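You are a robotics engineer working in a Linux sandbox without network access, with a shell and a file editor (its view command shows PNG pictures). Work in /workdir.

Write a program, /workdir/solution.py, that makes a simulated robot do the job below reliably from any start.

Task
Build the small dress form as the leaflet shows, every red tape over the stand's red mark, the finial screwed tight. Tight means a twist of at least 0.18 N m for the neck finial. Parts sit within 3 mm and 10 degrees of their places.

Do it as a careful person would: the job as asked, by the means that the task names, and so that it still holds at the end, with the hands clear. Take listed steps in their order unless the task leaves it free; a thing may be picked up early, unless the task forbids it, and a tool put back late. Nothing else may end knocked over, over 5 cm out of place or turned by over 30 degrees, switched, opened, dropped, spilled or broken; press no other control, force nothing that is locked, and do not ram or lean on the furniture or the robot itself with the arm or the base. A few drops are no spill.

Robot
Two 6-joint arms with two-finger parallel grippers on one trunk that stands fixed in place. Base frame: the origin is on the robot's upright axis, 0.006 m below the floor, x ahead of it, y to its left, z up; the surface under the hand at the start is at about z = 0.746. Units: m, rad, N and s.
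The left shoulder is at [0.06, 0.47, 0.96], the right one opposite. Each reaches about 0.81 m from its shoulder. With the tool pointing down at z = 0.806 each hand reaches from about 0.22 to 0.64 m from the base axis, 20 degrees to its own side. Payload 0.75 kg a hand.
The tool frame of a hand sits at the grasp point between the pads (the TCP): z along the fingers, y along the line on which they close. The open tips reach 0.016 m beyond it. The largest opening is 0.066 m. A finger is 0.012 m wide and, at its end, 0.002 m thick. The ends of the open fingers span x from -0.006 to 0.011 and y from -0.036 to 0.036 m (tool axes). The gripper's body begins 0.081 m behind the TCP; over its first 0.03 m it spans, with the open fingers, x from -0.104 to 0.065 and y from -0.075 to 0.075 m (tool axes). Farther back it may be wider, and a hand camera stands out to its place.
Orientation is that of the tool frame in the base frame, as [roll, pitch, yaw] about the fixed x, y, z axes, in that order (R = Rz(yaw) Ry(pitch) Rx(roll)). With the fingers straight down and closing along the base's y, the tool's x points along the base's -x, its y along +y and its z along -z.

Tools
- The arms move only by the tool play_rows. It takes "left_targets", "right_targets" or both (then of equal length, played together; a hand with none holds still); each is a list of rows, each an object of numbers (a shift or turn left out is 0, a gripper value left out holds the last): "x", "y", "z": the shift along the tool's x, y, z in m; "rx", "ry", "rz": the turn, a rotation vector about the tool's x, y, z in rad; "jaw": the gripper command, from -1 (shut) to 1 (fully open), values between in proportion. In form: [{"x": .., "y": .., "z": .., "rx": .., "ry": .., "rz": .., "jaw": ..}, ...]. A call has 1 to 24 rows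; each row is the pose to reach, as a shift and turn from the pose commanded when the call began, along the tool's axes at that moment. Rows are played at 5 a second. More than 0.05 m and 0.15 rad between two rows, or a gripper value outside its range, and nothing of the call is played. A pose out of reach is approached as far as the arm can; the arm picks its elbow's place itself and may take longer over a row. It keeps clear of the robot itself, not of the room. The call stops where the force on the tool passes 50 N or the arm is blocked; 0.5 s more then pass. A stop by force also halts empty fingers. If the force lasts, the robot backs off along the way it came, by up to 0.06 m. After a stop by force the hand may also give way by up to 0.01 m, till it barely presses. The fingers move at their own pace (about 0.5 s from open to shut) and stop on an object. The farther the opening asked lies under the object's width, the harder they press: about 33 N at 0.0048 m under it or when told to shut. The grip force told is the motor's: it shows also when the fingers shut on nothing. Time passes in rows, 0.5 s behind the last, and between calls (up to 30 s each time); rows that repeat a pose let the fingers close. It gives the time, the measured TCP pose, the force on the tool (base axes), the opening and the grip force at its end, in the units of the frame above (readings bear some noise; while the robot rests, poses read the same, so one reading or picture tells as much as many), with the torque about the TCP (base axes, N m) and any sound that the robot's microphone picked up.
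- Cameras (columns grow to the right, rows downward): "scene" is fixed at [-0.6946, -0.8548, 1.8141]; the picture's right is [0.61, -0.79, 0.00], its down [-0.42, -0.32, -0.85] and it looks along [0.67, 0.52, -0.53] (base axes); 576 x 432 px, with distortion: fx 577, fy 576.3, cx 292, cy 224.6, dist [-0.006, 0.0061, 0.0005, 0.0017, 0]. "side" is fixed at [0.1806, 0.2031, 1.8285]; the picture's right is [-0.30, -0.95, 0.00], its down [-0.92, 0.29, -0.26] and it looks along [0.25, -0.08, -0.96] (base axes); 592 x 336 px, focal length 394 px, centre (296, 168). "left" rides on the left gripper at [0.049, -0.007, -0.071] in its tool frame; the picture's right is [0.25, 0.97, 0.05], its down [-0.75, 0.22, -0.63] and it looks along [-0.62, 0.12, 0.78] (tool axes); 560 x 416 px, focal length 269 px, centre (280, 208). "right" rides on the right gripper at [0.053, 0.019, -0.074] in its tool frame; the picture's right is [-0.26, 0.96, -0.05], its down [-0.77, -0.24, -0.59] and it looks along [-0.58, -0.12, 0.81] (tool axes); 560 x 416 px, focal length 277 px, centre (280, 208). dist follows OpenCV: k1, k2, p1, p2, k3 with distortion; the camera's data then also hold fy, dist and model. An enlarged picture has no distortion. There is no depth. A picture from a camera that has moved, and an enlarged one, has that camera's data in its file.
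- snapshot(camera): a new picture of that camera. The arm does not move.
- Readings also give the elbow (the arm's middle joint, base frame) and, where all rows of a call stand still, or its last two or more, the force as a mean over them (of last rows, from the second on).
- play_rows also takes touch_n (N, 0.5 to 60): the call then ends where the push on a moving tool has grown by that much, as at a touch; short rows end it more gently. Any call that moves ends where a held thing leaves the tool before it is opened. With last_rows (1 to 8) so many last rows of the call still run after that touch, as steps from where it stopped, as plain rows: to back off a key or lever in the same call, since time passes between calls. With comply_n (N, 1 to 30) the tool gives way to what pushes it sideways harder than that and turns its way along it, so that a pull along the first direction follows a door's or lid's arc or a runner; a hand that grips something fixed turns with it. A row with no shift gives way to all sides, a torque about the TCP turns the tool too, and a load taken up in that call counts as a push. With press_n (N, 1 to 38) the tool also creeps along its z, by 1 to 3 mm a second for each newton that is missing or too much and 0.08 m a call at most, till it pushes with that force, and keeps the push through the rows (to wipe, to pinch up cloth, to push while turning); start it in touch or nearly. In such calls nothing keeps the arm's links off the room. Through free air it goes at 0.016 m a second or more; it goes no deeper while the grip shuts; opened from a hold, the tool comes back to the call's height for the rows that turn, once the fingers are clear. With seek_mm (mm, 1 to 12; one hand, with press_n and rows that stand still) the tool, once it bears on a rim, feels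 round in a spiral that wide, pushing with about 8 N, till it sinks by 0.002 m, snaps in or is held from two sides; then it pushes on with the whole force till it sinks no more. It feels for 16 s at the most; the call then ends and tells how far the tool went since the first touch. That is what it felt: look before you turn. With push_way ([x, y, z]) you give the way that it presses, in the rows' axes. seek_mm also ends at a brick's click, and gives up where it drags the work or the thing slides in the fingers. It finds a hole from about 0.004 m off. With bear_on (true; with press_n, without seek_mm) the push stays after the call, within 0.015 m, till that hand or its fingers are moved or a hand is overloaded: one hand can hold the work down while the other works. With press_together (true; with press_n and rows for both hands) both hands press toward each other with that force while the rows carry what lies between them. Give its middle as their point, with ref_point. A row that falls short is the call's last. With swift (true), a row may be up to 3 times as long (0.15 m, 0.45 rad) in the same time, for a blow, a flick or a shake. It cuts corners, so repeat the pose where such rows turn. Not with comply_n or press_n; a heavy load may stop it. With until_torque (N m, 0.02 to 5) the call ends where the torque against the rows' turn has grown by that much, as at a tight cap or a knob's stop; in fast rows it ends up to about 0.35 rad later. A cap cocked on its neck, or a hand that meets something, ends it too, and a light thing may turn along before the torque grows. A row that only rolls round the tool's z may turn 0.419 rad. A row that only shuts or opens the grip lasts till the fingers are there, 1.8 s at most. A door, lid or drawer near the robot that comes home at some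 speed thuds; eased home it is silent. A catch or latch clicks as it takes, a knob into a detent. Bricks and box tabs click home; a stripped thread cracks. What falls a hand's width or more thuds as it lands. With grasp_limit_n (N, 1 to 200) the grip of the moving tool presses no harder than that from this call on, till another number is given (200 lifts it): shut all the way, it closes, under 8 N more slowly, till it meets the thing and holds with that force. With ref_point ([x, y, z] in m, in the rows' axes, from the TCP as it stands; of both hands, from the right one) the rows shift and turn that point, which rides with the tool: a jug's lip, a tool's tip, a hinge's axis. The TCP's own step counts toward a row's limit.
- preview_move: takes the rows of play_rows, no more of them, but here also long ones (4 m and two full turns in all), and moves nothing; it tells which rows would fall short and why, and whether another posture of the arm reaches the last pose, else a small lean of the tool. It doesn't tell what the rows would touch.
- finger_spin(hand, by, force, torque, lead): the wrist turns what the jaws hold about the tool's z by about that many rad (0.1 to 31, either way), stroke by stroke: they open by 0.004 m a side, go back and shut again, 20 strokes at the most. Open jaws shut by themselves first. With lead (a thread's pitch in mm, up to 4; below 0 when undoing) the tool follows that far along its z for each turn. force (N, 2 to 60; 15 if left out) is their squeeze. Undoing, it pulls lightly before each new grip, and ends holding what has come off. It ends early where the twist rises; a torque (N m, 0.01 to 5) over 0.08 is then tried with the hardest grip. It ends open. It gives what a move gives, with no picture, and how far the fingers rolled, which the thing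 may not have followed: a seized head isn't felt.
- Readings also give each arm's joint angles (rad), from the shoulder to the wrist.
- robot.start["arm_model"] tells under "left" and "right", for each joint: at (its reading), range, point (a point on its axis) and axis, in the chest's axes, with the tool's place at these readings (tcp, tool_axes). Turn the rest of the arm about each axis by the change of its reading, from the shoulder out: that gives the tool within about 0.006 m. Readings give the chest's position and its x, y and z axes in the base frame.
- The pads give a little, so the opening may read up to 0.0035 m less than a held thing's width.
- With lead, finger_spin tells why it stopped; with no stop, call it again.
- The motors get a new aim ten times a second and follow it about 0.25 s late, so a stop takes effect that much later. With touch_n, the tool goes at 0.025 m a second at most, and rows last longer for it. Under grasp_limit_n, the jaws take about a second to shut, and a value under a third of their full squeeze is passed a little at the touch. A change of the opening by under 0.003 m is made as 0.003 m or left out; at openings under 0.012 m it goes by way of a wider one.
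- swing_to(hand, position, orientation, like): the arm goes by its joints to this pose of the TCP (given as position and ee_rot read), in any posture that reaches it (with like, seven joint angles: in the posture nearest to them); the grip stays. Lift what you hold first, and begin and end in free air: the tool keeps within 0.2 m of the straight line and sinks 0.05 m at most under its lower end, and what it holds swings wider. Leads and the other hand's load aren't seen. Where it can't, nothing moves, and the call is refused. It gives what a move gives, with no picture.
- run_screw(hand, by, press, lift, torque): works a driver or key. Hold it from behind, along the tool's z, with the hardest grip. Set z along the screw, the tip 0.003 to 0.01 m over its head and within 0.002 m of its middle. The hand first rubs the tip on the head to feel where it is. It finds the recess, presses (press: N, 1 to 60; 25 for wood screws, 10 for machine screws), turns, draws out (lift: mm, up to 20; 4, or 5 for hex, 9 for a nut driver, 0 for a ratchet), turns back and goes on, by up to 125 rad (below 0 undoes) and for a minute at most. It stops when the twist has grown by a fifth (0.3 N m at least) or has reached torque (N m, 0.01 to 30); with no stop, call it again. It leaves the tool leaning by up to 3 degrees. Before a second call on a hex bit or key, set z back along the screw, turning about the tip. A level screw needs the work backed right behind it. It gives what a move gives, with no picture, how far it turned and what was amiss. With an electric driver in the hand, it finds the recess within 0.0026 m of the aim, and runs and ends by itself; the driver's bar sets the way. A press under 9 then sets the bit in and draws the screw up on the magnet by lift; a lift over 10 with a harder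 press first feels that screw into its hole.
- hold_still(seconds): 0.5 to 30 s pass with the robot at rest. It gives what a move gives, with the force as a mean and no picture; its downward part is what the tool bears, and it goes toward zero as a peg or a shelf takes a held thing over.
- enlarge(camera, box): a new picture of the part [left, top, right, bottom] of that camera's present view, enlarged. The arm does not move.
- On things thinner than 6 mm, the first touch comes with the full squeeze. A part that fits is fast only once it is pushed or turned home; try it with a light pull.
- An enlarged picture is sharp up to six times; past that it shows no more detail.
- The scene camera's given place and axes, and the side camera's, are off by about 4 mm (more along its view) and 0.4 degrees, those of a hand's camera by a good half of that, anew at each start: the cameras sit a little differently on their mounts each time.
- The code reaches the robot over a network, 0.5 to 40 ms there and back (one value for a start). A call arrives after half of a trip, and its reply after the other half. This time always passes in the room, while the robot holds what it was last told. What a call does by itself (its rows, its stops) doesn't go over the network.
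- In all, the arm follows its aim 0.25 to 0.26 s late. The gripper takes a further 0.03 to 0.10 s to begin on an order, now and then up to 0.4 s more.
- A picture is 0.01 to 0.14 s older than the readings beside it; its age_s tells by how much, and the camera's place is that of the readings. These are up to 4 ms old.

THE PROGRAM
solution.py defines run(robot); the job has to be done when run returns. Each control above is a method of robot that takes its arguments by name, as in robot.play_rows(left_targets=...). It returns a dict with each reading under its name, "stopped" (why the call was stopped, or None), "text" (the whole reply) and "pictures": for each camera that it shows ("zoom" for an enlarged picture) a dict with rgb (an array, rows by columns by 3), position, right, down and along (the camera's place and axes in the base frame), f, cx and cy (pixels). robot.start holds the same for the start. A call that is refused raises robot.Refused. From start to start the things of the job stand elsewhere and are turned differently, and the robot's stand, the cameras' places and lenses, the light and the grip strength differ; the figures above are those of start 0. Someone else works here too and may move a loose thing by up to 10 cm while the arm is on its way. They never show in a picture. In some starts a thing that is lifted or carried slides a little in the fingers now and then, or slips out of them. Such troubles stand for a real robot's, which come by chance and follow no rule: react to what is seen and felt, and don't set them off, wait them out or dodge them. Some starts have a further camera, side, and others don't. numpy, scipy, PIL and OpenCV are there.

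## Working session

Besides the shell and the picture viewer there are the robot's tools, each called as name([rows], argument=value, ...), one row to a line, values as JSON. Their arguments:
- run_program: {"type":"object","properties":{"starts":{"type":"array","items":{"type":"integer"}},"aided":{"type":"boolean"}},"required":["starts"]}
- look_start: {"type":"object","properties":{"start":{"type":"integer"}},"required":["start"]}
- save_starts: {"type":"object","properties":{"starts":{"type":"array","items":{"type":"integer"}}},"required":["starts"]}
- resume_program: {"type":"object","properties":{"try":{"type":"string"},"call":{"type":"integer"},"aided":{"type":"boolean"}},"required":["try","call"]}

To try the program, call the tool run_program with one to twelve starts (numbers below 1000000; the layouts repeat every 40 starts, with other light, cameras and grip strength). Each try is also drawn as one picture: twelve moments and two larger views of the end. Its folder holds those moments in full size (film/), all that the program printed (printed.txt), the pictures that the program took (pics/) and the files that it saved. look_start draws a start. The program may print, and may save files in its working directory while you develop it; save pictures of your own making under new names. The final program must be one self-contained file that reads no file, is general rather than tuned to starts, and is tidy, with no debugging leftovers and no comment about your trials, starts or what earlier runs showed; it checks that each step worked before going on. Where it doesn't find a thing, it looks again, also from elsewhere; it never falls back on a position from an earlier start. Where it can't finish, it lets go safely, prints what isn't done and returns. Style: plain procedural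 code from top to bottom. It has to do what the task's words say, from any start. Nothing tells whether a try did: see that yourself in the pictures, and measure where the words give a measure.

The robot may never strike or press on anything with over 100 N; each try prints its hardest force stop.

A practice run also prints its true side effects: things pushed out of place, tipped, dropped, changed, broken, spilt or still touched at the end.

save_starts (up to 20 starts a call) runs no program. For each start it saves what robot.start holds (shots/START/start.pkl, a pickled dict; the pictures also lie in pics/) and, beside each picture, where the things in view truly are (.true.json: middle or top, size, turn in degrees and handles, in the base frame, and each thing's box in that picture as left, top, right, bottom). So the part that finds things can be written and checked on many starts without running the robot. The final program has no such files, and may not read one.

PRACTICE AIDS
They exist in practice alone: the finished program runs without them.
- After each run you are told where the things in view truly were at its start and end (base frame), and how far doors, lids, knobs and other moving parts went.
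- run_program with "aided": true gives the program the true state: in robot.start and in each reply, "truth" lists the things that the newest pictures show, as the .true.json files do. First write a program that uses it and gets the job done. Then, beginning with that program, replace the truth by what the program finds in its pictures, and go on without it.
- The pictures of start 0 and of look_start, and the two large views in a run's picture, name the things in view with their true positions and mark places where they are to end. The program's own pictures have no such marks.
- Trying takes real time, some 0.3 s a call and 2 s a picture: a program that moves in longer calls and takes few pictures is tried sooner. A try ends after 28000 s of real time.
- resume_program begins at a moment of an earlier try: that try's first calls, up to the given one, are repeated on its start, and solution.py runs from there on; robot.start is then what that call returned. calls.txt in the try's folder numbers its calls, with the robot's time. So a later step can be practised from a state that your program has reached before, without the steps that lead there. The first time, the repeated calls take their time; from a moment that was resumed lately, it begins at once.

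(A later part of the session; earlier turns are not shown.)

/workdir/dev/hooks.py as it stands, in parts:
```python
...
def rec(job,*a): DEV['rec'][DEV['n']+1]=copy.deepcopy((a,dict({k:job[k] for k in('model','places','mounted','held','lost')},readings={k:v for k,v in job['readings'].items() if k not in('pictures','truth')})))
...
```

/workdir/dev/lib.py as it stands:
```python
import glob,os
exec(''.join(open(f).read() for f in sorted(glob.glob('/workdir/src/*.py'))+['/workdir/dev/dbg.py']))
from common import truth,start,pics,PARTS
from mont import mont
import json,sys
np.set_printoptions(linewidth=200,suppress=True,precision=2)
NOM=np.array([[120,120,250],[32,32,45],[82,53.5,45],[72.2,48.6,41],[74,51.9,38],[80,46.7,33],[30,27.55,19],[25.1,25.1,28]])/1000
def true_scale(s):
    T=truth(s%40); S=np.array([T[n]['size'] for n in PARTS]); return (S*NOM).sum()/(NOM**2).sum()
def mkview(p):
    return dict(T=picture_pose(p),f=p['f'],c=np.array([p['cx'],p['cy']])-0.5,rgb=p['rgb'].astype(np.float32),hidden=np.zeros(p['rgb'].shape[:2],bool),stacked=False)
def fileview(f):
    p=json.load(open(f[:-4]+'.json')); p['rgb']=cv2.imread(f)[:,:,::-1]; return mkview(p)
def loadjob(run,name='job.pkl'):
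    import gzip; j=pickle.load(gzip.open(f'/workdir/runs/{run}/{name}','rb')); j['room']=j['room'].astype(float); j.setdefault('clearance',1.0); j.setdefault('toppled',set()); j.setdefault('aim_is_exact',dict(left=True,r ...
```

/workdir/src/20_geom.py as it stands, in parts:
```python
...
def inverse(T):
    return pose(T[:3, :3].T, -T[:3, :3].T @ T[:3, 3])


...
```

run_program(starts=[80,89,50,53,65,76,77,138,46,47,48,42], aided=true)

```text
start 80: the program ran to its end; ended at 1123 s after 736 calls; force stops 0; side effects: none; picture: runs/042_start80/film.png
truly, at the start (base frame, m): dress form stand middle [0.528, 0.025, 0.877], turned -12.0 degrees; turned column middle [0.539, 0.197, 0.77], turned -75.0 degrees; hip block middle [0.353, 0.114, 0.77], turned 43.0 degrees; waist block middle [0.371, 0.335, 0.767], turned 128.0 degrees; bust block middle [0.568, -0.229, 0.766], turned 53.0 degrees; shoulder block middle [0.555, -0.09, 0.763], turned 11.0 degrees; neck block middle [0.397, 0.026, 0.756], turned -155.0 degrees; neck finial middle [0.361, -0.104, 0.761], turned 103.0 degrees; black thread cone middle [0.705, -0.307, 0.806], turned -175.0 degrees; pencil cup middle [0.755, -0.094, 0.793], turned -172.0 degrees; floss box middle [0.351, -0.484, 0.755], turned -30.0 degrees
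truly, at the end (base frame, m): dress form stand middle [0.429, 0.152, 0.877], turned -11.0 degrees; turned column middle [0.43, 0.151, 0.79], turned -11.0 degrees; hip block middle [0.43, 0.154, 0.837], turned -13.0 degrees; waist block middle [0.43, 0.153, 0.882], turned -12.0 degrees; bust block middle [0.429, 0.148, 0.924], turned -12.0 degrees; shoulder block middle [0.429, 0.151, 0.961], turned -13.0 degrees; neck block middle [0.429, 0.152, 0.988], turned -13.0 degrees; neck finial middle [0.429, 0.152, 1.013], turned 117.0 degrees; floss box middle [0.351, -0.484, 0.755], turned -30.0 degrees
truly, parts that move: pink mailer left inner wall turns from 90 (shut) to 0 (open) degrees: 0 at the start, 0 to 0 on the way, 0 at the end; pink mailer left wall top turns from 90 (shut) to 0 (open) degrees: 0 at the start, 0 to 0 on the way, 0 at the end; pink mailer left outer wall turns from 90 (shut) to 0 (open) degrees: -0 at the start, -0 to -0 on the way, -0 at the end; pink mailer left back ear turns from 90 (shut) to 0 (open) degrees: 0 at the start, 0 to 0 on the way, 0 at the end
setback: the bust sticks on the rod
The dress form is built and its finial is tight.

start 89: the program ran to its end; ended at 1075 s after 730 calls; force stops 0; side effects: none; picture: runs/042_start89/film.png
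truly, at the start (base frame, m): dress form stand middle [0.517, 0.112, 0.861], turned 95.0 degrees; turned column middle [0.733, 0.185, 0.754], turned -1.0 degrees; hip block middle [0.301, -0.148, 0.754], turned 78.0 degrees; waist block middle [0.512, -0.083, 0.752], turned -6.0 degrees; bust block middle [0.548, 0.31, 0.75], turned -109.0 degrees; shoulder block middle [0.639, -0.142, 0.748], turned -12.0 degrees; neck block middle [0.622, -0.223, 0.74], turned -6.0 degrees; neck finial middle [0.399, -0.015, 0.745], turned -36.0 degrees
truly, at the end (base frame, m): dress form stand middle [0.455, 0.143, 0.861], turned 92.0 degrees; turned column middle [0.456, 0.142, 0.775], turned -70.0 degrees; hip block middle [0.453, 0.142, 0.822], turned 93.0 degrees; waist block middle [0.454, 0.142, 0.867], turned 92.0 degrees; bust block middle [0.459, 0.142, 0.909], turned 92.0 degrees; shoulder block middle [0.456, 0.142, 0.946], turned 92.0 degrees; neck block middle [0.455, 0.142, 0.973], turned 92.0 degrees; neck finial middle [0.455, 0.143, 0.998], turned 99.0 degrees; needle box middle [0.179, -0.504, 0.739], turned -59.0 degrees; pink mailer left inner wall middle [0.127, -0.547, 0.732], turned to 0.0 degrees (shut 90.0, open 0.0)
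truly, parts that move: pink mailer left inner wall turns from 90 (shut) to 0 (open) degrees: 0 at the start, 0 to 0 on the way, 0 at the end
setback: the column cannot be reached
The dress form is built and its finial is tight.

start 50: the program ran to its end; ended at 1321 s after 919 calls; force stops 0; side effects: none; picture: runs/042_start50/film.png
truly, at the start (base frame, m): dress form stand middle [0.334, 0.181, 0.865], turned 43.0 degrees; turned column middle [0.192, 0.107, 0.764], turned 21.0 degrees; hip block middle [0.611, -0.144, 0.764], turned -127.0 degrees; waist block middle [0.363, 0.071, 0.762], turned -9.0 degrees; bust block middle [0.525, -0.039, 0.761], turned -160.0 degrees; shoulder block middle [0.288, 0.37, 0.758], turned 71.0 degrees; neck block middle [0.535, 0.154, 0.751], turned -146.0 degrees; neck finial middle [0.207, 0.221, 0.756], turned -58.0 degrees; dress form leaflet middle [0.464, 0.469, 0.877], turned -56.0 degrees; floss box middle [0.598, -0.434, 0.752], turned 10.0 degrees; black thread cone middle [0.687, 0.029, 0.799], turned 154.0 degrees; pink mailer left inner wall middle [0.744, -0.492, 0.744], turned to 0.0 degrees (shut 90.0, open 0.0); pink mailer left front ear middle [0.716, -0.616, 0.744], turned to -0.0 degrees (shut 90.0, open 0.0)
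truly, at the end (base frame, m): dress form stand middle [0.375, 0.174, 0.865], turned 38.0 degrees; turned column middle [0.376, 0.173, 0.784], turned 128.0 degrees; hip block middle [0.374, 0.176, 0.828], turned 35.0 degrees; waist block middle [0.375, 0.175, 0.871], turned 37.0 degrees; bust block middle [0.377, 0.172, 0.91], turned 36.0 degrees; shoulder block middle [0.376, 0.174, 0.944], turned 36.0 degrees; neck block middle [0.375, 0.174, 0.97], turned 35.0 degrees; neck finial middle [0.375, 0.174, 0.993], turned 13.0 degrees; dress form leaflet middle [0.464, 0.469, 0.877], turned -56.0 degrees
truly, parts that move: pink mailer left inner wall turns from 90 (shut) to 0 (open) degrees: 0 at the start, 0 to 0 on the way, 0 at the end; pink mailer left front ear turns from 90 (shut) to 0 (open) degrees: -0 at the start, -0 to -0 on the way, -0 at the end; pink mailer left wall top turns from 90 (shut) to 0 (open) degrees: 0 at the start, 0 to 0 on the way, 0 at the end; pink mailer left outer wall turns from 90 (shut) to 0 (open) degrees: -0 at the start, -0 to -0 on the way, -0 at the end; pink mailer left back ear turns from 90 (shut) to 0 (open) degrees: 0 at the start, 0 to 0 on the way, 0 at the end
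setback: the shoulder cannot be reached
setback: the shoulder cannot be reached
setback: the finial cannot be reached
setback: the finial cannot be reached
setback: the shoulder is not where it should be
setback: the finial cannot be reached
The dress form is built and its finial is tight.

start 53: the program ran to its end; ended at 1067 s after 712 calls; force stops 0; side effects: none; picture: runs/042_start53/film.png
truly, at the start (base frame, m): dress form stand middle [0.279, 0.12, 0.87], turned 2.0 degrees; turned column middle [0.194, 0.27, 0.771], turned -161.0 degrees; hip block middle [0.392, 0.044, 0.771], turned 89.0 degrees; waist block middle [0.306, -0.264, 0.769], turned 71.0 degrees; bust block middle [0.367, 0.241, 0.768], turned -75.0 degrees; shoulder block middle [0.268, 0.381, 0.765], turned -103.0 degrees; neck block middle [0.371, -0.163, 0.758], turned -92.0 degrees; neck finial middle [0.273, 0.023, 0.763], turned -13.0 degrees; floss box middle [0.302, -0.536, 0.758], turned 28.0 degrees; needle box middle [0.463, -0.564, 0.757], turned 24.0 degrees; dress form leaflet middle [0.58, 0.323, 0.89], turned -83.0 degrees; pink mailer left inner wall middle [0.388, -0.66, 0.751], turned to 0.0 degrees (shut 90.0, open 0.0); pink mailer left wall top middle [0.392, -0.697, 0.751], turned to 0.0 degrees (shut 90.0, open 0.0); pink mailer left outer wall middle [0.396, -0.734, 0.751], turned to -0.0 degrees (shut 90.0, open 0.0); pink mailer left back ear middle [0.489, -0.735, 0.751], turned to 0.0 degrees (shut 90.0, open 0.0); pink mailer left front ear middle [0.306, -0.756, 0.751], turned to -0.0 degrees (shut 90.0, open 0.0)
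truly, at the end (base frame, m): dress form stand middle [0.295, 0.119, 0.87], turned 1.0 degrees; turned column middle [0.295, 0.12, 0.79], turned -88.0 degrees; hip block middle [0.294, 0.122, 0.834], turned 0.0 degrees; waist block middle [0.294, 0.121, 0.875], turned -1.0 degrees; bust block middle [0.294, 0.117, 0.914], turned 0.0 degrees; shoulder block middle [0.294, 0.119, 0.948], turned -1.0 degrees; neck block middle [0.295, 0.12, 0.973], turned -1.0 degrees; neck finial middle [0.295, 0.119, 0.996], turned -146.0 degrees; floss box middle [0.302, -0.536, 0.758], turned 28.0 degrees
truly, parts that move: pink mailer left inner wall turns from 90 (shut) to 0 (open) degrees: 0 at the start, 0 to 0 on the way, 0 at the end; pink mailer left wall top turns from 90 (shut) to 0 (open) degrees: 0 at the start, 0 to 0 on the way, 0 at the end; pink mailer left outer wall turns from 90 (shut) to 0 (open) degrees: -0 at the start, -0 to -0 on the way, -0 at the end; pink mailer left back ear turns from 90 (shut) to 0 (open) degrees: 0 at the start, 0 to 0 on the way, 0 at the end; pink mailer left front ear turns from 90 (shut) to 0 (open) degrees: -0 at the start, -0 to -0 on the way, -0 at the end
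setback: the column is not where it should be
setback: the column is not where it should be
setback: the hip is not where it should be
The dress form is built and its finial is tight.

start 65: the program ran to its end; ended at 1056 s after 721 calls; force stops 0; side effects: none; picture: runs/042_start65/film.png
truly, at the start (base frame, m): dress form stand middle [0.399, 0.137, 0.855], turned 119.0 degrees; turned column middle [0.256, -0.12, 0.756], turned 93.0 degrees; hip block middle [0.552, -0.219, 0.756], turned -105.0 degrees; waist block middle [0.285, 0.421, 0.755], turned -101.0 degrees; bust block middle [0.367, -0.047, 0.753], turned -142.0 degrees; shoulder block middle [0.424, 0.305, 0.751], turned -148.0 degrees; neck block middle [0.571, 0.063, 0.744], turned 140.0 degrees; neck finial middle [0.306, 0.224, 0.748], turned 152.0 degrees; dress form leaflet middle [0.588, 0.386, 0.862], turned -82.0 degrees
truly, at the end (base frame, m): dress form stand middle [0.358, 0.114, 0.855], turned 114.0 degrees; turned column middle [0.359, 0.114, 0.776], turned 47.0 degrees; hip block middle [0.356, 0.114, 0.819], turned 114.0 degrees; waist block middle [0.357, 0.114, 0.86], turned 115.0 degrees; bust block middle [0.361, 0.115, 0.898], turned 113.0 degrees; shoulder block middle [0.359, 0.114, 0.933], turned 114.0 degrees; neck block middle [0.358, 0.114, 0.958], turned 114.0 degrees; neck finial middle [0.358, 0.114, 0.98], turned 106.0 degrees; floss box middle [0.31, -0.521, 0.743], turned 138.0 degrees; needle box middle [0.474, -0.469, 0.769], turned 94.0 degrees
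truly, parts that move: pink mailer left inner wall turns from 90 (shut) to 0 (open) degrees: 0 at the start, 0 to 0 on the way, 0 at the end; pink mailer left wall top turns from 90 (shut) to 0 (open) degrees: 0 at the start, 0 to 0 on the way, 0 at the end; pink mailer left back ear turns from 90 (shut) to 0 (open) degrees: 0 at the start, 0 to 0 on the way, 0 at the end; pink mailer left lid wing turns from 90 (shut) to 0 (open) degrees: 0 at the start, 0 to 0 on the way, 0 at the end; pink mailer left outer wall turns from 90 (shut) to 0 (open) degrees: -0 at the start, -0 to -0 on the way, -0 at the end
The dress form is built and its finial is tight.

start 76: the program ran to its end; ended at 949 s after 668 calls; force stops 0; side effects: none; picture: runs/042_start76/film.png
truly, at the start (base frame, m): dress form stand middle [0.369, 0.17, 0.865], turned 179.0 degrees; turned column middle [0.481, 0.032, 0.768], turned -107.0 degrees; hip block middle [0.238, 0.412, 0.768], turned -105.0 degrees; waist block middle [0.383, 0.319, 0.766], turned -107.0 degrees; bust block middle [0.501, -0.045, 0.765], turned 113.0 degrees; shoulder block middle [0.553, 0.123, 0.762], turned 4.0 degrees; neck block middle [0.269, 0.011, 0.756], turned 176.0 degrees; neck finial middle [0.267, 0.176, 0.76], turned -133.0 degrees; dress form leaflet middle [0.634, 0.424, 0.881], turned -82.0 degrees; grey thread cone middle [0.668, 0.037, 0.807], turned 157.0 degrees; needle box middle [0.473, -0.386, 0.755], turned 66.0 degrees
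truly, at the end (base frame, m): dress form stand middle [0.372, 0.171, 0.865], turned 176.0 degrees; turned column middle [0.372, 0.17, 0.787], turned -68.0 degrees; hip block middle [0.372, 0.168, 0.829], turned 175.0 degrees; waist block middle [0.372, 0.169, 0.87], turned 174.0 degrees; bust block middle [0.372, 0.173, 0.907], turned 175.0 degrees; shoulder block middle [0.372, 0.171, 0.94], turned 175.0 degrees; neck block middle [0.372, 0.17, 0.965], turned 175.0 degrees; neck finial middle [0.372, 0.171, 0.987], turned 113.0 degrees; floss box middle [0.368, -0.498, 0.756], turned 8.0 degrees
truly, parts that move: pink mailer left inner wall turns from 90 (shut) to 0 (open) degrees: 0 at the start, 0 to 0 on the way, 0 at the end; pink mailer left wall top turns from 90 (shut) to 0 (open) degrees: 0 at the start, 0 to 0 on the way, 0 at the end; pink mailer left outer wall turns from 90 (shut) to 0 (open) degrees: -0 at the start, -0 to -0 on the way, -0 at the end; pink mailer left front ear turns from 90 (shut) to 0 (open) degrees: -0 at the start, -0 to -0 on the way, -0 at the end
setback: the hip is not where it should be
The dress form is built and its finial is tight.

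start 77: the program ran to its end; ended at 1095 s after 726 calls; force stops 0; side effects: none; picture: runs/042_start77/film.png
truly, at the start (base frame, m): dress form stand middle [0.564, 0.005, 0.874], turned 43.0 degrees; turned column middle [0.449, 0.106, 0.771], turned 21.0 degrees; hip block middle [0.477, 0.27, 0.771], turned 44.0 degrees; waist block middle [0.441, 0.391, 0.769], turned -61.0 degrees; bust block middle [0.526, -0.168, 0.768], turned -173.0 degrees; shoulder block middle [0.308, -0.314, 0.765], turned -142.0 degrees; neck block middle [0.388, 0.095, 0.758], turned -84.0 degrees; neck finial middle [0.451, -0.245, 0.763], turned 141.0 degrees
truly, at the end (base frame, m): dress form stand middle [0.409, -0.1, 0.874], turned 18.0 degrees; turned column middle [0.41, -0.1, 0.791], turned -68.0 degrees; hip block middle [0.408, -0.098, 0.836], turned 21.0 degrees; waist block middle [0.409, -0.099, 0.879], turned 17.0 degrees; bust block middle [0.41, -0.103, 0.919], turned 16.0 degrees; shoulder block middle [0.409, -0.101, 0.954], turned 17.0 degrees; neck block middle [0.409, -0.101, 0.98], turned 16.0 degrees; neck finial middle [0.409, -0.1, 1.004], turned -72.0 degrees; floss box middle [0.272, -0.553, 0.758], turned 11.0 degrees
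truly, parts that move: pink mailer left inner wall turns from 90 (shut) to 0 (open) degrees: 0 at the start, 0 to 0 on the way, 0 at the end; pink mailer left wall top turns from 90 (shut) to 0 (open) degrees: 0 at the start, 0 to 0 on the way, 0 at the end; pink mailer left outer wall turns from 90 (shut) to 0 (open) degrees: -0 at the start, -0 to -0 on the way, -0 at the end; pink mailer left back ear turns from 90 (shut) to 0 (open) degrees: 0 at the start, 0 to 0 on the way, 0 at the end
The dress form is built and its finial is tight.

start 138: the program ran to its end; ended at 1029 s after 727 calls; force stops 0; side effects: none; picture: runs/042_start138/film.png
truly, at the start (base frame, m): dress form stand middle [0.332, -0.191, 0.857], turned -122.0 degrees; turned column middle [0.435, 0.019, 0.76], turned 150.0 degrees; hip block middle [0.489, 0.171, 0.76], turned -11.0 degrees; waist block middle [0.536, -0.158, 0.758], turned 37.0 degrees; bust block middle [0.474, -0.395, 0.756], turned -164.0 degrees; shoulder block middle [0.297, -0.466, 0.754], turned -149.0 degrees; neck block middle [0.295, -0.306, 0.747], turned 109.0 degrees; neck finial middle [0.507, -0.33, 0.752], turned -129.0 degrees; dress form leaflet middle [0.725, -0.167, 0.866], turned -124.0 degrees
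truly, at the end (base frame, m): dress form stand middle [0.332, -0.189, 0.857], turned -123.0 degrees; turned column middle [0.333, -0.188, 0.779], turned -124.0 degrees; hip block middle [0.334, -0.19, 0.821], turned -125.0 degrees; waist block middle [0.334, -0.19, 0.862], turned -125.0 degrees; bust block middle [0.33, -0.188, 0.899], turned -122.0 degrees; shoulder block middle [0.332, -0.189, 0.933], turned -124.0 degrees; neck block middle [0.332, -0.189, 0.958], turned -125.0 degrees; neck finial middle [0.332, -0.189, 0.98], turned 120.0 degrees
setback: the column is not where it should be
The dress form is built and its finial is tight.

start 46: the program ran to its end; ended at 344 s after 271 calls; force stops 1, the hardest at 50 N; side effects: df column is still touched; picture: runs/042_start46/film.png
truly, at the start (base frame, m): dress form stand middle [0.384, 0.273, 0.877], turned 62.0 degrees; turned column middle [0.563, 0.415, 0.77], turned 63.0 degrees; hip block middle [0.361, 0.005, 0.77], turned -8.0 degrees; waist block middle [0.389, 0.462, 0.768], turned -17.0 degrees; bust block middle [0.512, 0.182, 0.767], turned 57.0 degrees; shoulder block middle [0.484, 0.466, 0.764], turned -157.0 degrees; neck block middle [0.33, -0.151, 0.757], turned 122.0 degrees; neck finial middle [0.293, 0.122, 0.762], turned -2.0 degrees; grey thread cone middle [0.36, 0.64, 0.809], turned 29.0 degrees; dress form leaflet middle [0.709, 0.471, 0.89], turned -95.0 degrees; floss box middle [0.238, -0.328, 0.756], turned -22.0 degrees; needle box middle [0.406, -0.372, 0.754], turned 53.0 degrees
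truly, at the end (base frame, m): dress form stand middle [0.382, 0.193, 0.877], turned 62.0 degrees; turned column middle [0.376, 0.201, 1.062], turned -111.0 degrees; hip block middle [0.361, 0.005, 0.77], turned -8.0 degrees; waist block middle [0.389, 0.462, 0.768], turned -17.0 degrees; bust block middle [0.512, 0.182, 0.767], turned 57.0 degrees; shoulder block middle [0.484, 0.466, 0.764], turned -157.0 degrees; neck block middle [0.33, -0.151, 0.757], turned 122.0 degrees; neck finial middle [0.293, 0.122, 0.762], turned -2.0 degrees; pink mailer left inner wall middle [0.314, -0.465, 0.748], turned to 0.0 degrees (shut 90.0, open 0.0); pink mailer left wall top middle [0.311, -0.502, 0.748], turned to 0.0 degrees (shut 90.0, open 0.0); pink mailer left outer wall middle [0.307, -0.54, 0.748], turned to -0.0 degrees (shut 90.0, open 0.0); floss box middle [0.238, -0.328, 0.756], turned -22.0 degrees; needle box middle [0.406, -0.372, 0.754], turned 53.0 degrees; pink mailer left back ear middle [0.398, -0.56, 0.748], turned to 0.0 degrees (shut 90.0, open 0.0)
truly, parts that move: pink mailer left inner wall turns from 90 (shut) to 0 (open) degrees: 0 at the start, 0 to 0 on the way, 0 at the end; pink mailer left back ear turns from 90 (shut) to 0 (open) degrees: 0 at the start, 0 to 0 on the way, 0 at the end; pink mailer left wall top turns from 90 (shut) to 0 (open) degrees: 0 at the start, 0 to 0 on the way, 0 at the end; pink mailer left front ear turns from 90 (shut) to 0 (open) degrees: -0 at the start, -0 to -0 on the way, -0 at the end; pink mailer left outer wall turns from 90 (shut) to 0 (open) degrees: -0 at the start, -0 to -0 on the way, -0 at the end; pink mailer left lid wing turns from 90 (shut) to 0 (open) degrees: 0 at the start, 0 to 0 on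 the way, 0 at the end
setback: the column does not come to rest on its seat
setback: there is no room to set the column down
setback: there is no room to set the column down
setback: there is no room to set the column down
setback: there is no room to set the column down
setback: there is no room to set the column down
setback: there is no room to set the column down
setback: there is no room to set the column down
setback: there is no room to set the column down
setback: there is no room to set the column down
setback: there is no room to set the column down
setback: there is no room to set the column down
setback: there is no room to set the column down
setback: there is no room to set the column down
setback: there is no room to set the column down
Not done: there is no room to set the column down. Still to be fitted: column, hip, waist, bust, shoulder, neck, finial.
The hands are not clear: there is no room to set the column down.

start 47: the program ran to its end; ended at 539 s after 333 calls; force stops 0; side effects: none; picture: runs/042_start47/film.png
truly, at the start (base frame, m): dress form stand middle [0.516, 0.022, 0.86], turned 177.0 degrees; turned column middle [0.459, -0.392, 0.756], turned 178.0 degrees; hip block middle [0.318, 0.042, 0.756], turned 67.0 degrees; waist block middle [0.411, 0.345, 0.753], turned -157.0 degrees; bust block middle [0.387, -0.296, 0.752], turned -175.0 degrees; shoulder block middle [0.361, -0.181, 0.749], turned -166.0 degrees; neck block middle [0.402, 0.233, 0.742], turned -44.0 degrees; neck finial middle [0.541, -0.176, 0.747], turned 8.0 degrees; dress form leaflet middle [0.72, 0.16, 0.865], turned -100.0 degrees
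truly, at the end (base frame, m): dress form stand middle [0.444, 0.148, 0.86], turned 177.0 degrees; turned column middle [0.437, -0.067, 0.749], turned -118.0 degrees; hip block middle [0.318, 0.042, 0.756], turned 67.0 degrees; waist block middle [0.411, 0.345, 0.753], turned -157.0 degrees; bust block middle [0.387, -0.296, 0.752], turned -175.0 degrees; shoulder block middle [0.361, -0.181, 0.749], turned -166.0 degrees; neck block middle [0.402, 0.233, 0.742], turned -44.0 degrees; neck finial middle [0.541, -0.176, 0.747], turned 8.0 degrees; dress form leaflet middle [0.72, 0.16, 0.865], turned -100.0 degrees
truly, parts that move: pink mailer left inner wall turns from 90 (shut) to 0 (open) degrees: 0 at the start, 0 to 0 on the way, 0 at the end; pink mailer left wall top turns from 90 (shut) to 0 (open) degrees: 0 at the start, 0 to 0 on the way, 0 at the end; pink mailer left back ear turns from 90 (shut) to 0 (open) degrees: 0 at the start, 0 to 0 on the way, 0 at the end; pink mailer left lid wing turns from 90 (shut) to 0 (open) degrees: 0 at the start, 0 to 0 on the way, 0 at the end; pink mailer left outer wall turns from 90 (shut) to 0 (open) degrees: -0 at the start, -0 to -0 on the way, -0 at the end
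setback: the column sticks on the rod
setback: the right hand finds no free way
setback: the right hand finds no free way
setback: the column is not where it should be
setback: the column has slid too far in the fingers
setback: there is no room to set the column down
Not done: there is no room to set the column down. Still to be fitted: column, hip, waist, bust, shoulder, neck, finial.
The hands are not clear: the column is not where it should be.

start 48: the program ran to its end; ended at 1181 s after 735 calls; force stops 0; side effects: none; picture: runs/042_start48/film.png
truly, at the start (base frame, m): dress form stand middle [0.37, -0.012, 0.868], turned -89.0 degrees; turned column middle [0.272, -0.266, 0.766], turned 148.0 degrees; hip block middle [0.513, 0.044, 0.766], turned 159.0 degrees; waist block middle [0.454, -0.221, 0.764], turned 152.0 degrees; bust block middle [0.464, 0.337, 0.762], turned -46.0 degrees; shoulder block middle [0.616, -0.106, 0.76], turned 158.0 degrees; neck block middle [0.308, 0.115, 0.753], turned 117.0 degrees; neck finial middle [0.323, -0.15, 0.757], turned 93.0 degrees; dress form leaflet middle [0.749, 0.241, 0.882], turned -98.0 degrees
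truly, at the end (base frame, m): dress form stand middle [0.353, -0.05, 0.868], turned -89.0 degrees; turned column middle [0.354, -0.05, 0.786], turned 101.0 degrees; hip block middle [0.356, -0.051, 0.831], turned -89.0 degrees; waist block middle [0.355, -0.05, 0.873], turned -90.0 degrees; bust block middle [0.351, -0.051, 0.913], turned -88.0 degrees; shoulder block middle [0.353, -0.051, 0.948], turned -89.0 degrees; neck block middle [0.353, -0.051, 0.974], turned -90.0 degrees; neck finial middle [0.353, -0.05, 0.998], turned -84.0 degrees; floss box middle [0.244, -0.522, 0.752], turned -31.0 degrees; needle box middle [0.374, -0.599, 0.751], turned -54.0 degrees
truly, parts that move: pink mailer left inner wall turns from 90 (shut) to 0 (open) degrees: 0 at the start, 0 to 0 on the way, 0 at the end; pink mailer left wall top turns from 90 (shut) to 0 (open) degrees: 0 at the start, 0 to 0 on the way, 0 at the end; pink mailer left outer wall turns from 90 (shut) to 0 (open) degrees: -0 at the start, -0 to -0 on the way, -0 at the end
setback: the finial is not where it should be
setback: the finial has been moved
The dress form is built and its finial is tight.

start 42: the program ran to its end; ended at 1056 s after 691 calls; force stops 0; side effects: none; picture: runs/042_start42/film.png
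truly, at the start (base frame, m): dress form stand middle [0.485, 0.073, 0.875], turned 8.0 degrees; turned column middle [0.43, -0.009, 0.771], turned 29.0 degrees; hip block middle [0.464, -0.211, 0.771], turned -122.0 degrees; waist block middle [0.446, 0.319, 0.769], turned -149.0 degrees; bust block middle [0.318, -0.17, 0.767], turned 52.0 degrees; shoulder block middle [0.364, 0.297, 0.764], turned -78.0 degrees; neck block middle [0.445, 0.249, 0.757], turned -150.0 degrees; neck finial middle [0.341, -0.007, 0.762], turned 169.0 degrees
truly, at the end (base frame, m): 
The dress form is built and its finial is tight.
```

```bash
cd /workdir; grep -A32 "> take .* column" runs/042_start46/log.txt | cut -c1-190 | head -42; echo; grep -A70 "> take .* column" runs/042_start47/log.txt | cut -c1-190 | head -70
```

```text
 > take left column call 167 t 209 cpu 36
  look 171 left column True 0.93 1.0 off [-0.6 -0.9  0.4 -0.   0.1  0.2] err [-0.9  7.8 -1.1 -0.   0. ]
  in hand 174 column 0.97 1.0 opening 0.0518 moved [ 0.2  0.3 -0.  -0.   0.  -0. ] err [-0.5  8.1 -0.8 -0.   0. ]
  in hand 177 column 0.95 1.0 opening 0.0281 moved [-1.2 -0.2 -0.5 -0.4  0.9 -0. ] err [-0.6  7.4 -1.6 -0.   1. ]
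 > thread_on left call 177 t 230 cpu 37
  look 180 right stand True 0.91 1.0 off [-0.2  2.3 -1.7 -0.2  0.2 -0.1] err [ 1.6  8.  -3.1  0.8  0. ]
  in hand 181 column 0.45 1.0 opening 0.0212 NONE
  in hand 184 column 0.46 1.0 opening 0.0212 NONE
  AT TIP column left true miss [-0.    2.06] yaw -0.0
  lower 231 (tip-8) lag 8.8 [ 1.86 -0.25] [3.0, 5.0, 11.4]
  lower 244 (tip+5) lag -2.7 [-1.11  0.09] [-2.7, 1.5, -2.1]
  in hand 191 column 0.54 1.0 opening 0.0212 moved [-1.2 -0.8  1.2 -8.2  2.2  0.5] err [ 1.5  7.3 -0.8 -0.  43. ]
  AT TIP column left true miss [ 2.06 -0.88] yaw -0.0
  lower 231 (tip-8) lag 6.8 [ 3.29 -0.1 ] [3.1, 1.1, 8.0]
  lower 244 (tip+5) lag -0.7 [1.06 0.5 ] [-0.7, 0.4, -3.2]
  in hand 199 column 0.5 1.0 opening 0.0212 NONE
  AT TIP column left true miss [-0.94  0.1 ] yaw -0.0
  lower 231 (tip-8) lag 8.7 [ 1.36 -0.31] [4.8, 5.3, 17.0]
  lower 244 (tip+5) lag -0.2 [-0.15  0.82] [-1.9, 0.7, -2.9]
  in hand 206 column 0.51 1.0 opening 0.0212 moved [ 0.1 -0.6  0.3 -1.5  0.5 -0.2] err [ 1.2  6.9  0.  -0.  51. ]
  AT TIP column left true miss [ 0.02 -3.88] yaw -0.0
  lower 231 (tip-8) lag 7.9 [3.85 0.83] [5.4, 1.2, 17.1]
  lower 244 (tip+5) lag -4.2 [0.56 2.49] [-2.8, -0.1, -2.0]
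  in hand 215 column 0.49 1.0 opening 0.0212 NONE
  AT TIP column left true miss [0.89 1.08] yaw -0.0
  lower 231 (tip-8) lag 6.4 [0.96 1.24] [2.1, 3.2, 12.1]
  lower 244 (tip+5) lag -1.7 [0.57 1.83] [-5.0, 1.5, -2.1]
  in hand 221 column 0.49 1.0 opening 0.0212 NONE
  AT TIP column left true miss [-2.02 -2.93] yaw -0.0
  lower 231 (tip-8) lag 10.6 [ 0.36 -0.48] [2.4, 4.5, 17.0]
  lower 244 (tip+5) lag -1.0 [-1.02  1.32] [-6.0, 2.2, -1.8]
  in hand 229 column 0.49 1.0 opening 0.0212 NONE
  AT TIP column left true miss [ 4.84 -0.89] yaw -0.0

 > take right column call 168 t 270 cpu 38
  look 172 right column True 0.98 1.0 off [ 0.7 -1.3  0.7  0.  -0.1 -1.9] err [-1.8 -2.8  1.1  0.   0. ]
  in hand 178 column 0.95 1.0 opening 0.052 moved [-0.   0.1 -0.2 -0.  -0.1 -0. ] err [-2.3 -2.7  0.5  0.   0. ]
  in hand 181 column 0.95 1.0 opening 0.0278 moved [ 0.2 -0.2  0.7 -0.1 -0.  -0. ] err [-2.6 -2.6  1.1  0.   0. ]
 > thread_on right call 181 t 292 cpu 38
  look 184 left stand True 0.88 1.0 off [ 0.4 -0.5 -1.5  0.1  0.1 -0. ] err [ 0.4 -2.8  0.4  0.2  0. ]
  in hand 185 column 0.46 1.0 opening 0.0211 NONE
  in hand 188 column 0.49 1.0 opening 0.0211 NONE
  AT TIP column right true miss [ 0.03 -3.03] yaw -0.0
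  lower 227 (tip-8) lag 4.4 [-1.27 -1.71] [8.5, 9.9, 1.9]
  lower 209 (tip-26) lag 3.9 [ 1.68 -1.21] [4.4, 1.4, 8.5]
  lower 190 (tip-45) lag 22.0 [4.14 0.54] [3.3, 0.4, 14.3]
  lower 260 (tip+25) lag -1.0 [-2.68 -1.36] [-6.6, -9.4, -3.2]
 SETBACK 205 the column sticks on the rod
 > thread_on right call 205 t 323 cpu 39
  look 208 right stand True 0.96 0.91 off [ 0.8  0.3 -1.6  0.   0.1  0.1] err [-0.3 -2.   0.4  0.3  0. ]
  look 210 right stand False 0.56 0.8 missing False
  look 212 right stand False 0.6 0.74 missing False
  look 214 right stand True 0.94 0.84 off [-0.7  0.  -0.7 -0.   0.1 -0.1] err [-1.  -2.   0.7  0.2  0. ]
  STAND [444.43 146.04] 177.2323
  look 217 left stand True 0.88 1.0 off [ 0.  -0.7 -1.   0.1  0.1 -0. ] err [-0.5 -2.6  0.4  0.2  0. ]
  in hand 218 column 0.49 1.0 opening 0.0208 NONE
  in hand 221 column 0.5 1.0 opening 0.0208 moved [ 2.1  7.5  0.   8.4 -2.5 -6.5] err [ 1.   5.7 -0.6  0.  38. ]
  AT TIP column right true miss [ -8.19 -19.47] yaw -0.0
  lower 227 (tip-8) lag -10.4 [ -5.36 -11.46] [-1.2, -0.8, 1.7]
  lower 209 (tip-26) lag 2.3 [-5.39 -4.24] [0.6, 0.8, 9.0]
  lower 190 (tip-45) lag 22.4 [-2.34  0.97] [-4.1, -6.6, 12.1]
  lower 260 (tip+25) lag -13.8 [-13.98 -14.88] [-2.0, -1.8, -4.2]
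  > set_down right call 243 t 378 cpu 41
   STOPOVER [444.   -44.   733.58] slant 0.0
   ODD 245 play_rows {'stopped': 'stopped in row 14 (right hand): the arm was blocked; the commanded pose is now the measured one', 'stopped in row 14 (right hand)': 'the arm was blocked; th
 SETBACK 245 the right hand finds no free way
 > set_down right call 245 t 386 cpu 42
  STOPOVER [500.   -12.   733.58] slant 0.0
  ODD 246 play_rows {'right hand out of reach, approached as far as the arm can': 'row 4 (row 4: joint 3 at its end (1 is at the shoulder); short by 0.016 m and 0.105 rad)'}
 SETBACK 246 the right hand finds no free way
 ODD 247 play_rows {'right hand out of reach, approached as far as the arm can': 'row 5 (row 5: joint 3 at its end (1 is at the shoulder); short by 0.01 m and 0.017 rad)'}
 ODD 248 play_rows {'right hand out of reach, approached as far as the arm can': 'row 3 (row 3: joint 3 at its end (1 is at the shoulder); short by 0.009 m and 0.017 rad)'}
 ODD 249 play_rows {'right hand out of reach, approached as far as the arm can': 'row 2 (row 2: joint 3 at its end (1 is at the shoulder); short by 0.009 m and 0.017 rad)'}
 ODD 250 play_rows {'right hand out of reach, approached as far as the arm can': 'row 4 (row 4: joint 3 at its end (1 is at the shoulder); short by 0.019 m and 0.017 rad)'}
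 ODD 251 play_rows {'right hand out of reach, approached as far as the arm can': 'row 5 (row 5: joint 3 at its end (1 is at the shoulder); short by 0.016 m and 0.017 rad)'}
 ODD 252 play_rows {'right hand out of reach, approached as far as the arm can': 'row 4 (row 4: joint 3 at its end (1 is at the shoulder); short by 0.015 m and 0.017 rad)'}
 ODD 253 play_rows {'right hand out of reach, approached as far as the arm can': 'row 4 (row 4: joint 3 at its end (1 is at the shoulder); short by 0.014 m and 0.017 rad)'}
 ODD 254 play_rows {'right hand out of reach, approached as far as the arm can': 'row 3 (row 3: joint 3 at its end (1 is at the shoulder); short by 0.012 m and 0.017 rad)'}
 ODD 255 play_rows {'right hand out of reach, approached as far as the arm can': 'row 2 (row 2: joint 3 at its end (1 is at the shoulder); short by 0.007 m and 0.0 rad)'}
 ODD 256 play_rows {'right hand out of reach, approached as far as the arm can': 'row 2 (row 2: joint 3, 5 at its end (1 is at the shoulder); short by 0.008 m and 0.0 rad)'}
 ODD 257 play_rows {'right hand out of reach, approached as far as the arm can': 'row 3 (row 3: joint 3, 5 at its end (1 is at the shoulder); short by 0.01 m and 0.017 rad)'}
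 ODD 258 play_rows {'right hand out of reach, approached as far as the arm can': 'row 1 (row 1: joint 3, 5 at its end (1 is at the shoulder); short by 0.007 m and 0.0 rad)'}
 ODD 259 play_rows {'right hand out of reach, approached as far as the arm can': 'row 1 (row 1: joint 3, 5 at its end (1 is at the shoulder); short by 0.007 m and 0.0 rad)'}
 ODD 260 play_rows {'right hand out of reach, approached as far as the arm can': 'row 1 (row 1: joint 3, 5 at its end (1 is at the shoulder); short by 0.009 m and 0.0 rad)'}
 ODD 261 play_rows {'right hand out of reach, approached as far as the arm can': 'row 1 (row 1: joint 3, 5 at its end (1 is at the shoulder); short by 0.009 m and 0.0 rad)'}
 ODD 262 play_rows {'right hand out of reach, approached as far as the arm can': 'row 2 (row 2: joint 3, 5 at its end (1 is at the shoulder); short by 0.01 m and 0.0 rad)'}
 ODD 263 play_rows {'right hand out of reach, approached as far as the arm can': 'row 1 (row 1: joint 3, 5 at its end (1 is at the shoulder); short by 0.006 m and 0.0 rad)'}
 ODD 264 play_rows {'right hand out of reach, approached as far as the arm can': 'row 2 (row 2: joint 5 at its end (1 is at the shoulder); short by 0.009 m and 0.0 rad)'}
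 > set_down right call 267 t 419 cpu 46
  STOPOVER [ 380.   -100.    733.58] slant 0.0
  in hand 271 column 0.63 0.87 opening 0.0208 moved [-8.3  1.9  4.2 -2.4  2.9  6.7] err [-1.4 -0.1  1.4  0.  46. ]
  look 278 right column False 0.19 0.81 missing True
 SETBACK 278 the column is not where it should be
 > find column call 278 t 440 cpu 48
  TOPPLED 283 column 0.94 1.0 tilt 90.151 up [-1.   -0.02 -0.  ] mid [ 392.62 -113.99  750.51] [0.394, -0.112, 0.749] 90
 look 288 right stand True 0.86 1.0 off [ 0.  -0.4 -0.3 -0.   0.1 -0.1] err [ 0.4 -2.3  1.1  0.2  0. ]
 look 290 right stand True 0.84 1.0 off [-0.4 -0.1 -0.2  0.  -0.1  0. ] err [ 0.  -2.4  1.1  0.2  0. ]
 STAND [444.24 145.64] 177.1756
 > take right column call 290 t 469 cpu 51
  look 293 right column True 0.82 1.0 off [-0.5  1.  -0.9  0.2  0.6 -0.4] err [-20.9  11.   23.7   0.   90. ]
  TOPPLED 294 column 0.82 1.0 tilt 90.7919 up [-1.   -0.02 -0.01] mid [ 392.02 -113.12  749.36] [0.394, -0.112, 0.749] 90
  in hand 297 column 0.91 1.0 opening 0.052 moved [ 0.6  0.2  0.6 -0.1 -0.1  0. ] err [-1.  -1.2  1.1  0.  90. ]
  in hand 300 column 0.98 1.0 opening 0.026 moved [ 1.4 -1.3  0.6  0.4  1.5 -0.7] err [-1.4 -1.8  1.6  0.  92. ]
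 > set_down right call 300 t 484 cpu 51
```

```bash
cd /workdir/dev; cat ../src/15_shapes.py; python3 replay.py 042_start46:174,177,181,206 042_start47:178,181,185,221; cat > q.py <<'E'
from lib import *
import re
for d in sorted(glob.glob('../runs/0[34]*/rec.pkl')):
    r=d.split('/')[2]
    if r[:3] not in('030','031','035','042'): continue
    R=pickle.load(open(d,'rb')); o=[]
    for n,(a,j) in sorted(R.items()):
        if a[0]=='see_in_hand' and a[2]=='column' and j['held'][a[1]]:
            G=inverse(j['held'][a[1]][1]); o.append((np.degrees(np.arctan2(-G[2,2],G[2,0])),G[2,3]*1000,j['readings'][a[1]+'_opening']*1000))
    if o: print(r[:3]+'.'+r[9:],'dip %.0f z %.0f'%o[0][:2],' '.join('%.0f'%x[2] for x in o[:3]),end=' | ')
E
python3 q.py
```

```text
# The parts' shapes in mm, at scale 1. A row is (z, radius), or (z, half length, depth in front, depth behind).
# A part's x runs along its length; its red tape or mark is on the side of -y.
SHAPES = {
    "stand": dict(rows=[(0, 60), (6.9, 60), (8, 59.5), (16, 18), (20, 17.5), (20.1, 4), (235.5, 4), (240.5, 2.5), (240.6, 2.9),
                  (249, 2.9), (250, 2)], square=(5, 6, 7), samples=260, diamond=(58.4, 29.8, 8.1, 44.1, 10, 13.7, 16)),
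    "column": dict(rows=[(0, 15.9), (10, 15.9), (15, 10.9), (30, 11), (35, 15.9), (45, 16)], bore=6.2),
    "hip": dict(rows=[(0, 40, 24, 27.9), (7.5, 40.8, 24.4, 28.8), (15, 41, 24.5, 28.9), (22.5, 40.9, 24.5, 29),
                (30, 39.9, 24.3, 28.2), (37.5, 38.1, 23.8, 26.9), (45, 36.1, 23.3, 25.3)], power=2.3, hole=4.4, band=19.9),
    "waist": dict(rows=[(0, 36.1, 23.3, 25.4), (5.9, 33.6, 22.4, 23.4), (11.7, 30.8, 21.4, 21.1), (17.6, 28.4, 20.3, 19.3),
                  (23.4, 27.6, 20.1, 18.6), (29.3, 27.9, 20.3, 18.7), (35.1, 28.6, 20.8, 18.9), (41, 29.9, 22.1, 19.5)],
                  power=2.3, hole=4.4, band=23),
    "bust": dict(rows=[(0, 29.9, 22.1, 19.5), (5.4, 31.4, 24.9, 20.3), (10.9, 32.9, 26.5, 21.1), (16.3, 34.3, 29, 21.8),
                 (21.7, 35, 28.8, 22.4), (27.1, 35.3, 27.4, 22.8), (32.6, 35.8, 25.5, 22.9), (38, 37.1, 23.9, 23)], power=2.3,
                 hole=4.4, band=17.8),
    "shoulder": dict(rows=[(0, 37, 23.9, 22.9), (6, 39, 21.9, 22.3), (12, 40, 20.2, 21.5), (16, 39.7, 19.1, 20.7),
                     (19, 39, 18.3, 19.9), (22, 37.9, 17.6, 19), (25, 34, 16.7, 17.8), (29, 24.8, 15.3, 16),
                     (33, 14.9, 13.7, 13.8)], power=2.3, hole=4.4),
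    "neck": dict(rows=[(0, 15, 13.7, 13.8), (3, 13.7, 13.3, 13.3), (7, 13, 12.9, 12.9), (13, 12.6, 12.6, 12.5),
                 (19, 12.5, 12.5, 12.5)], power=2.3, hole=4.4, band=3.9),
    "finial": dict(rows=[(0, 12.4), (15, 12.4), (16, 11.9), (19, 4.8), (23.9, 7), (28, 3)]),
}
ORDER = ("column", "hip", "waist", "bust", "shoulder", "neck", "finial")
THINGS = ("stand",) + ORDER
ROUND = ("column", "finial")
SEAT = dict(zip(ORDER, 0.02 + np.cumsum([0] + [SHAPES[name]["rows"][-1][0] / 1000 for name in ORDER])))
GRIP_HEIGHT = dict(column=0.0225, hip=0.024, waist=0.026, bust=0.022, shoulder=0.016, neck=0.012, finial=0.01)
GRIP_DIPS = np.radians([28, 34, 45, 60, 75, 90, 110, 125, 139])
GRIP_SKEWS = np.radians([0, -9, 9, -18, 18, -27, 27, -36, 36, -48, 48, -60, 60, 90])
# In how many ways round a thing has nearly the same outline, and how many turns of 15 degrees a search has to try.
LOOK_ALIKES = dict(stand=48, column=1, hip=2, waist=2, bust=2, shoulder=2, neck=4, finial=1)
SEARCH_TURNS = dict(stand=1, column=1, hip=24, waist=24, bust=24, shoulder=24, neck=6, finial=1)
OUTLINE, RIM, HOLE, BAND, TAPE, DIAMOND = range(6)
BAND_PROUD, TAPE_PROUD = 0.0002, 0.0006
LOOSE_FIT = (0.02, 0.02, 0.02, 0.06, 0.06, 0.3)
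CLOSE_FIT = (0.004, 0.004, 0.004, 0.1, 0.1, 0.1)
STILL_FIT = (0.0005, 0.0005, 0.0005, 0.005, 0.005, 0.003)


class Setback(Exception):
    """A step did not work out; the job goes on from how things are now."""

030.10 dip 135 z 46 30 30 27 | 030.11 dip 146 z 27 26 26 26 | 030.12 dip 146 z 26 29 29 29 | 030.14 dip 146 z 28 29 29 29 | 030.15 dip 146 z 27 27 27 27 | 030.16 dip 146 z 27 28 28 28 | 030.17 dip 146 z 27 29 28 28 | 030.18 dip 146 z 28 26 26 26 | 030.19 dip 146 z 27 26 26 26 | 030.20 dip 146 z 27 25 25 25 | 030.4 dip 146 z 27 28 28 28 | 030.9 dip 152 z 48 32 32 32 | 031.21 dip 146 z 26 28 28 28 | 031.22 dip 70 z 21 28 28 25 | 031.23 dip 146 z 27 28 28 28 | 031.24 dip 146 z 27 27 27 27 | 031.25 dip 146 z 28 26 26 26 | 031.26 dip 120 z 23 29 29 26 | 031.28 dip 146 z 27 26 26 26 | 031.29 dip 146 z 27 27 27 27 | 031.30 dip 146 z 28 27 26 26 | 031.31 dip 146 z 28 28 28 28 | 031.32 dip 146 z 28 27 27 27 | 031.49 dip 152 z 48 32 32 32 | 035.25 dip 146 z 28 26 26 26 | 035.30 dip 146 z 28 26 26 26 | 035.33 dip 146 z 27 29 28 28 | 035.34 dip 135 z 26 28 28 25 | 035.35 dip 146 z 28 27 27 27 | 035.36 dip 146 z 27 26 26 26 | 035.37 dip 135 z 27 27 27 27 | 035.38 dip 146 z 27 28 28 28 | 035.39 dip 146 z 27 28 28 28 | 035.40 dip 70 z 20 32 32 28 | 035.43 dip 70 z 21 31 31 28 | 035.45 dip 146 z 26 27 27 27 | 042.138 dip 146 z 29 26 26 26 | 042.42 dip 146 z 28 28 28 28 | 042.46 dip 146 z 28 28 21 21 | 042.47 dip 146 z 29 28 21 21 | 042.48 dip 146 z 27 27 27 27 | 042.50 dip 41 z 43 30 30 30 | 042.53 dip 146 z 27 26 26 26 | 042.65 dip 146 z 28 26 26 26 | 042.76 dip 146 z 25 26 25 25 | 042.77 dip 135 z 28 28 28 27 | 042.80 dip 146 z 26 28 28 28 | 042.89 dip 146 z 48 33 33 33 | 
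```

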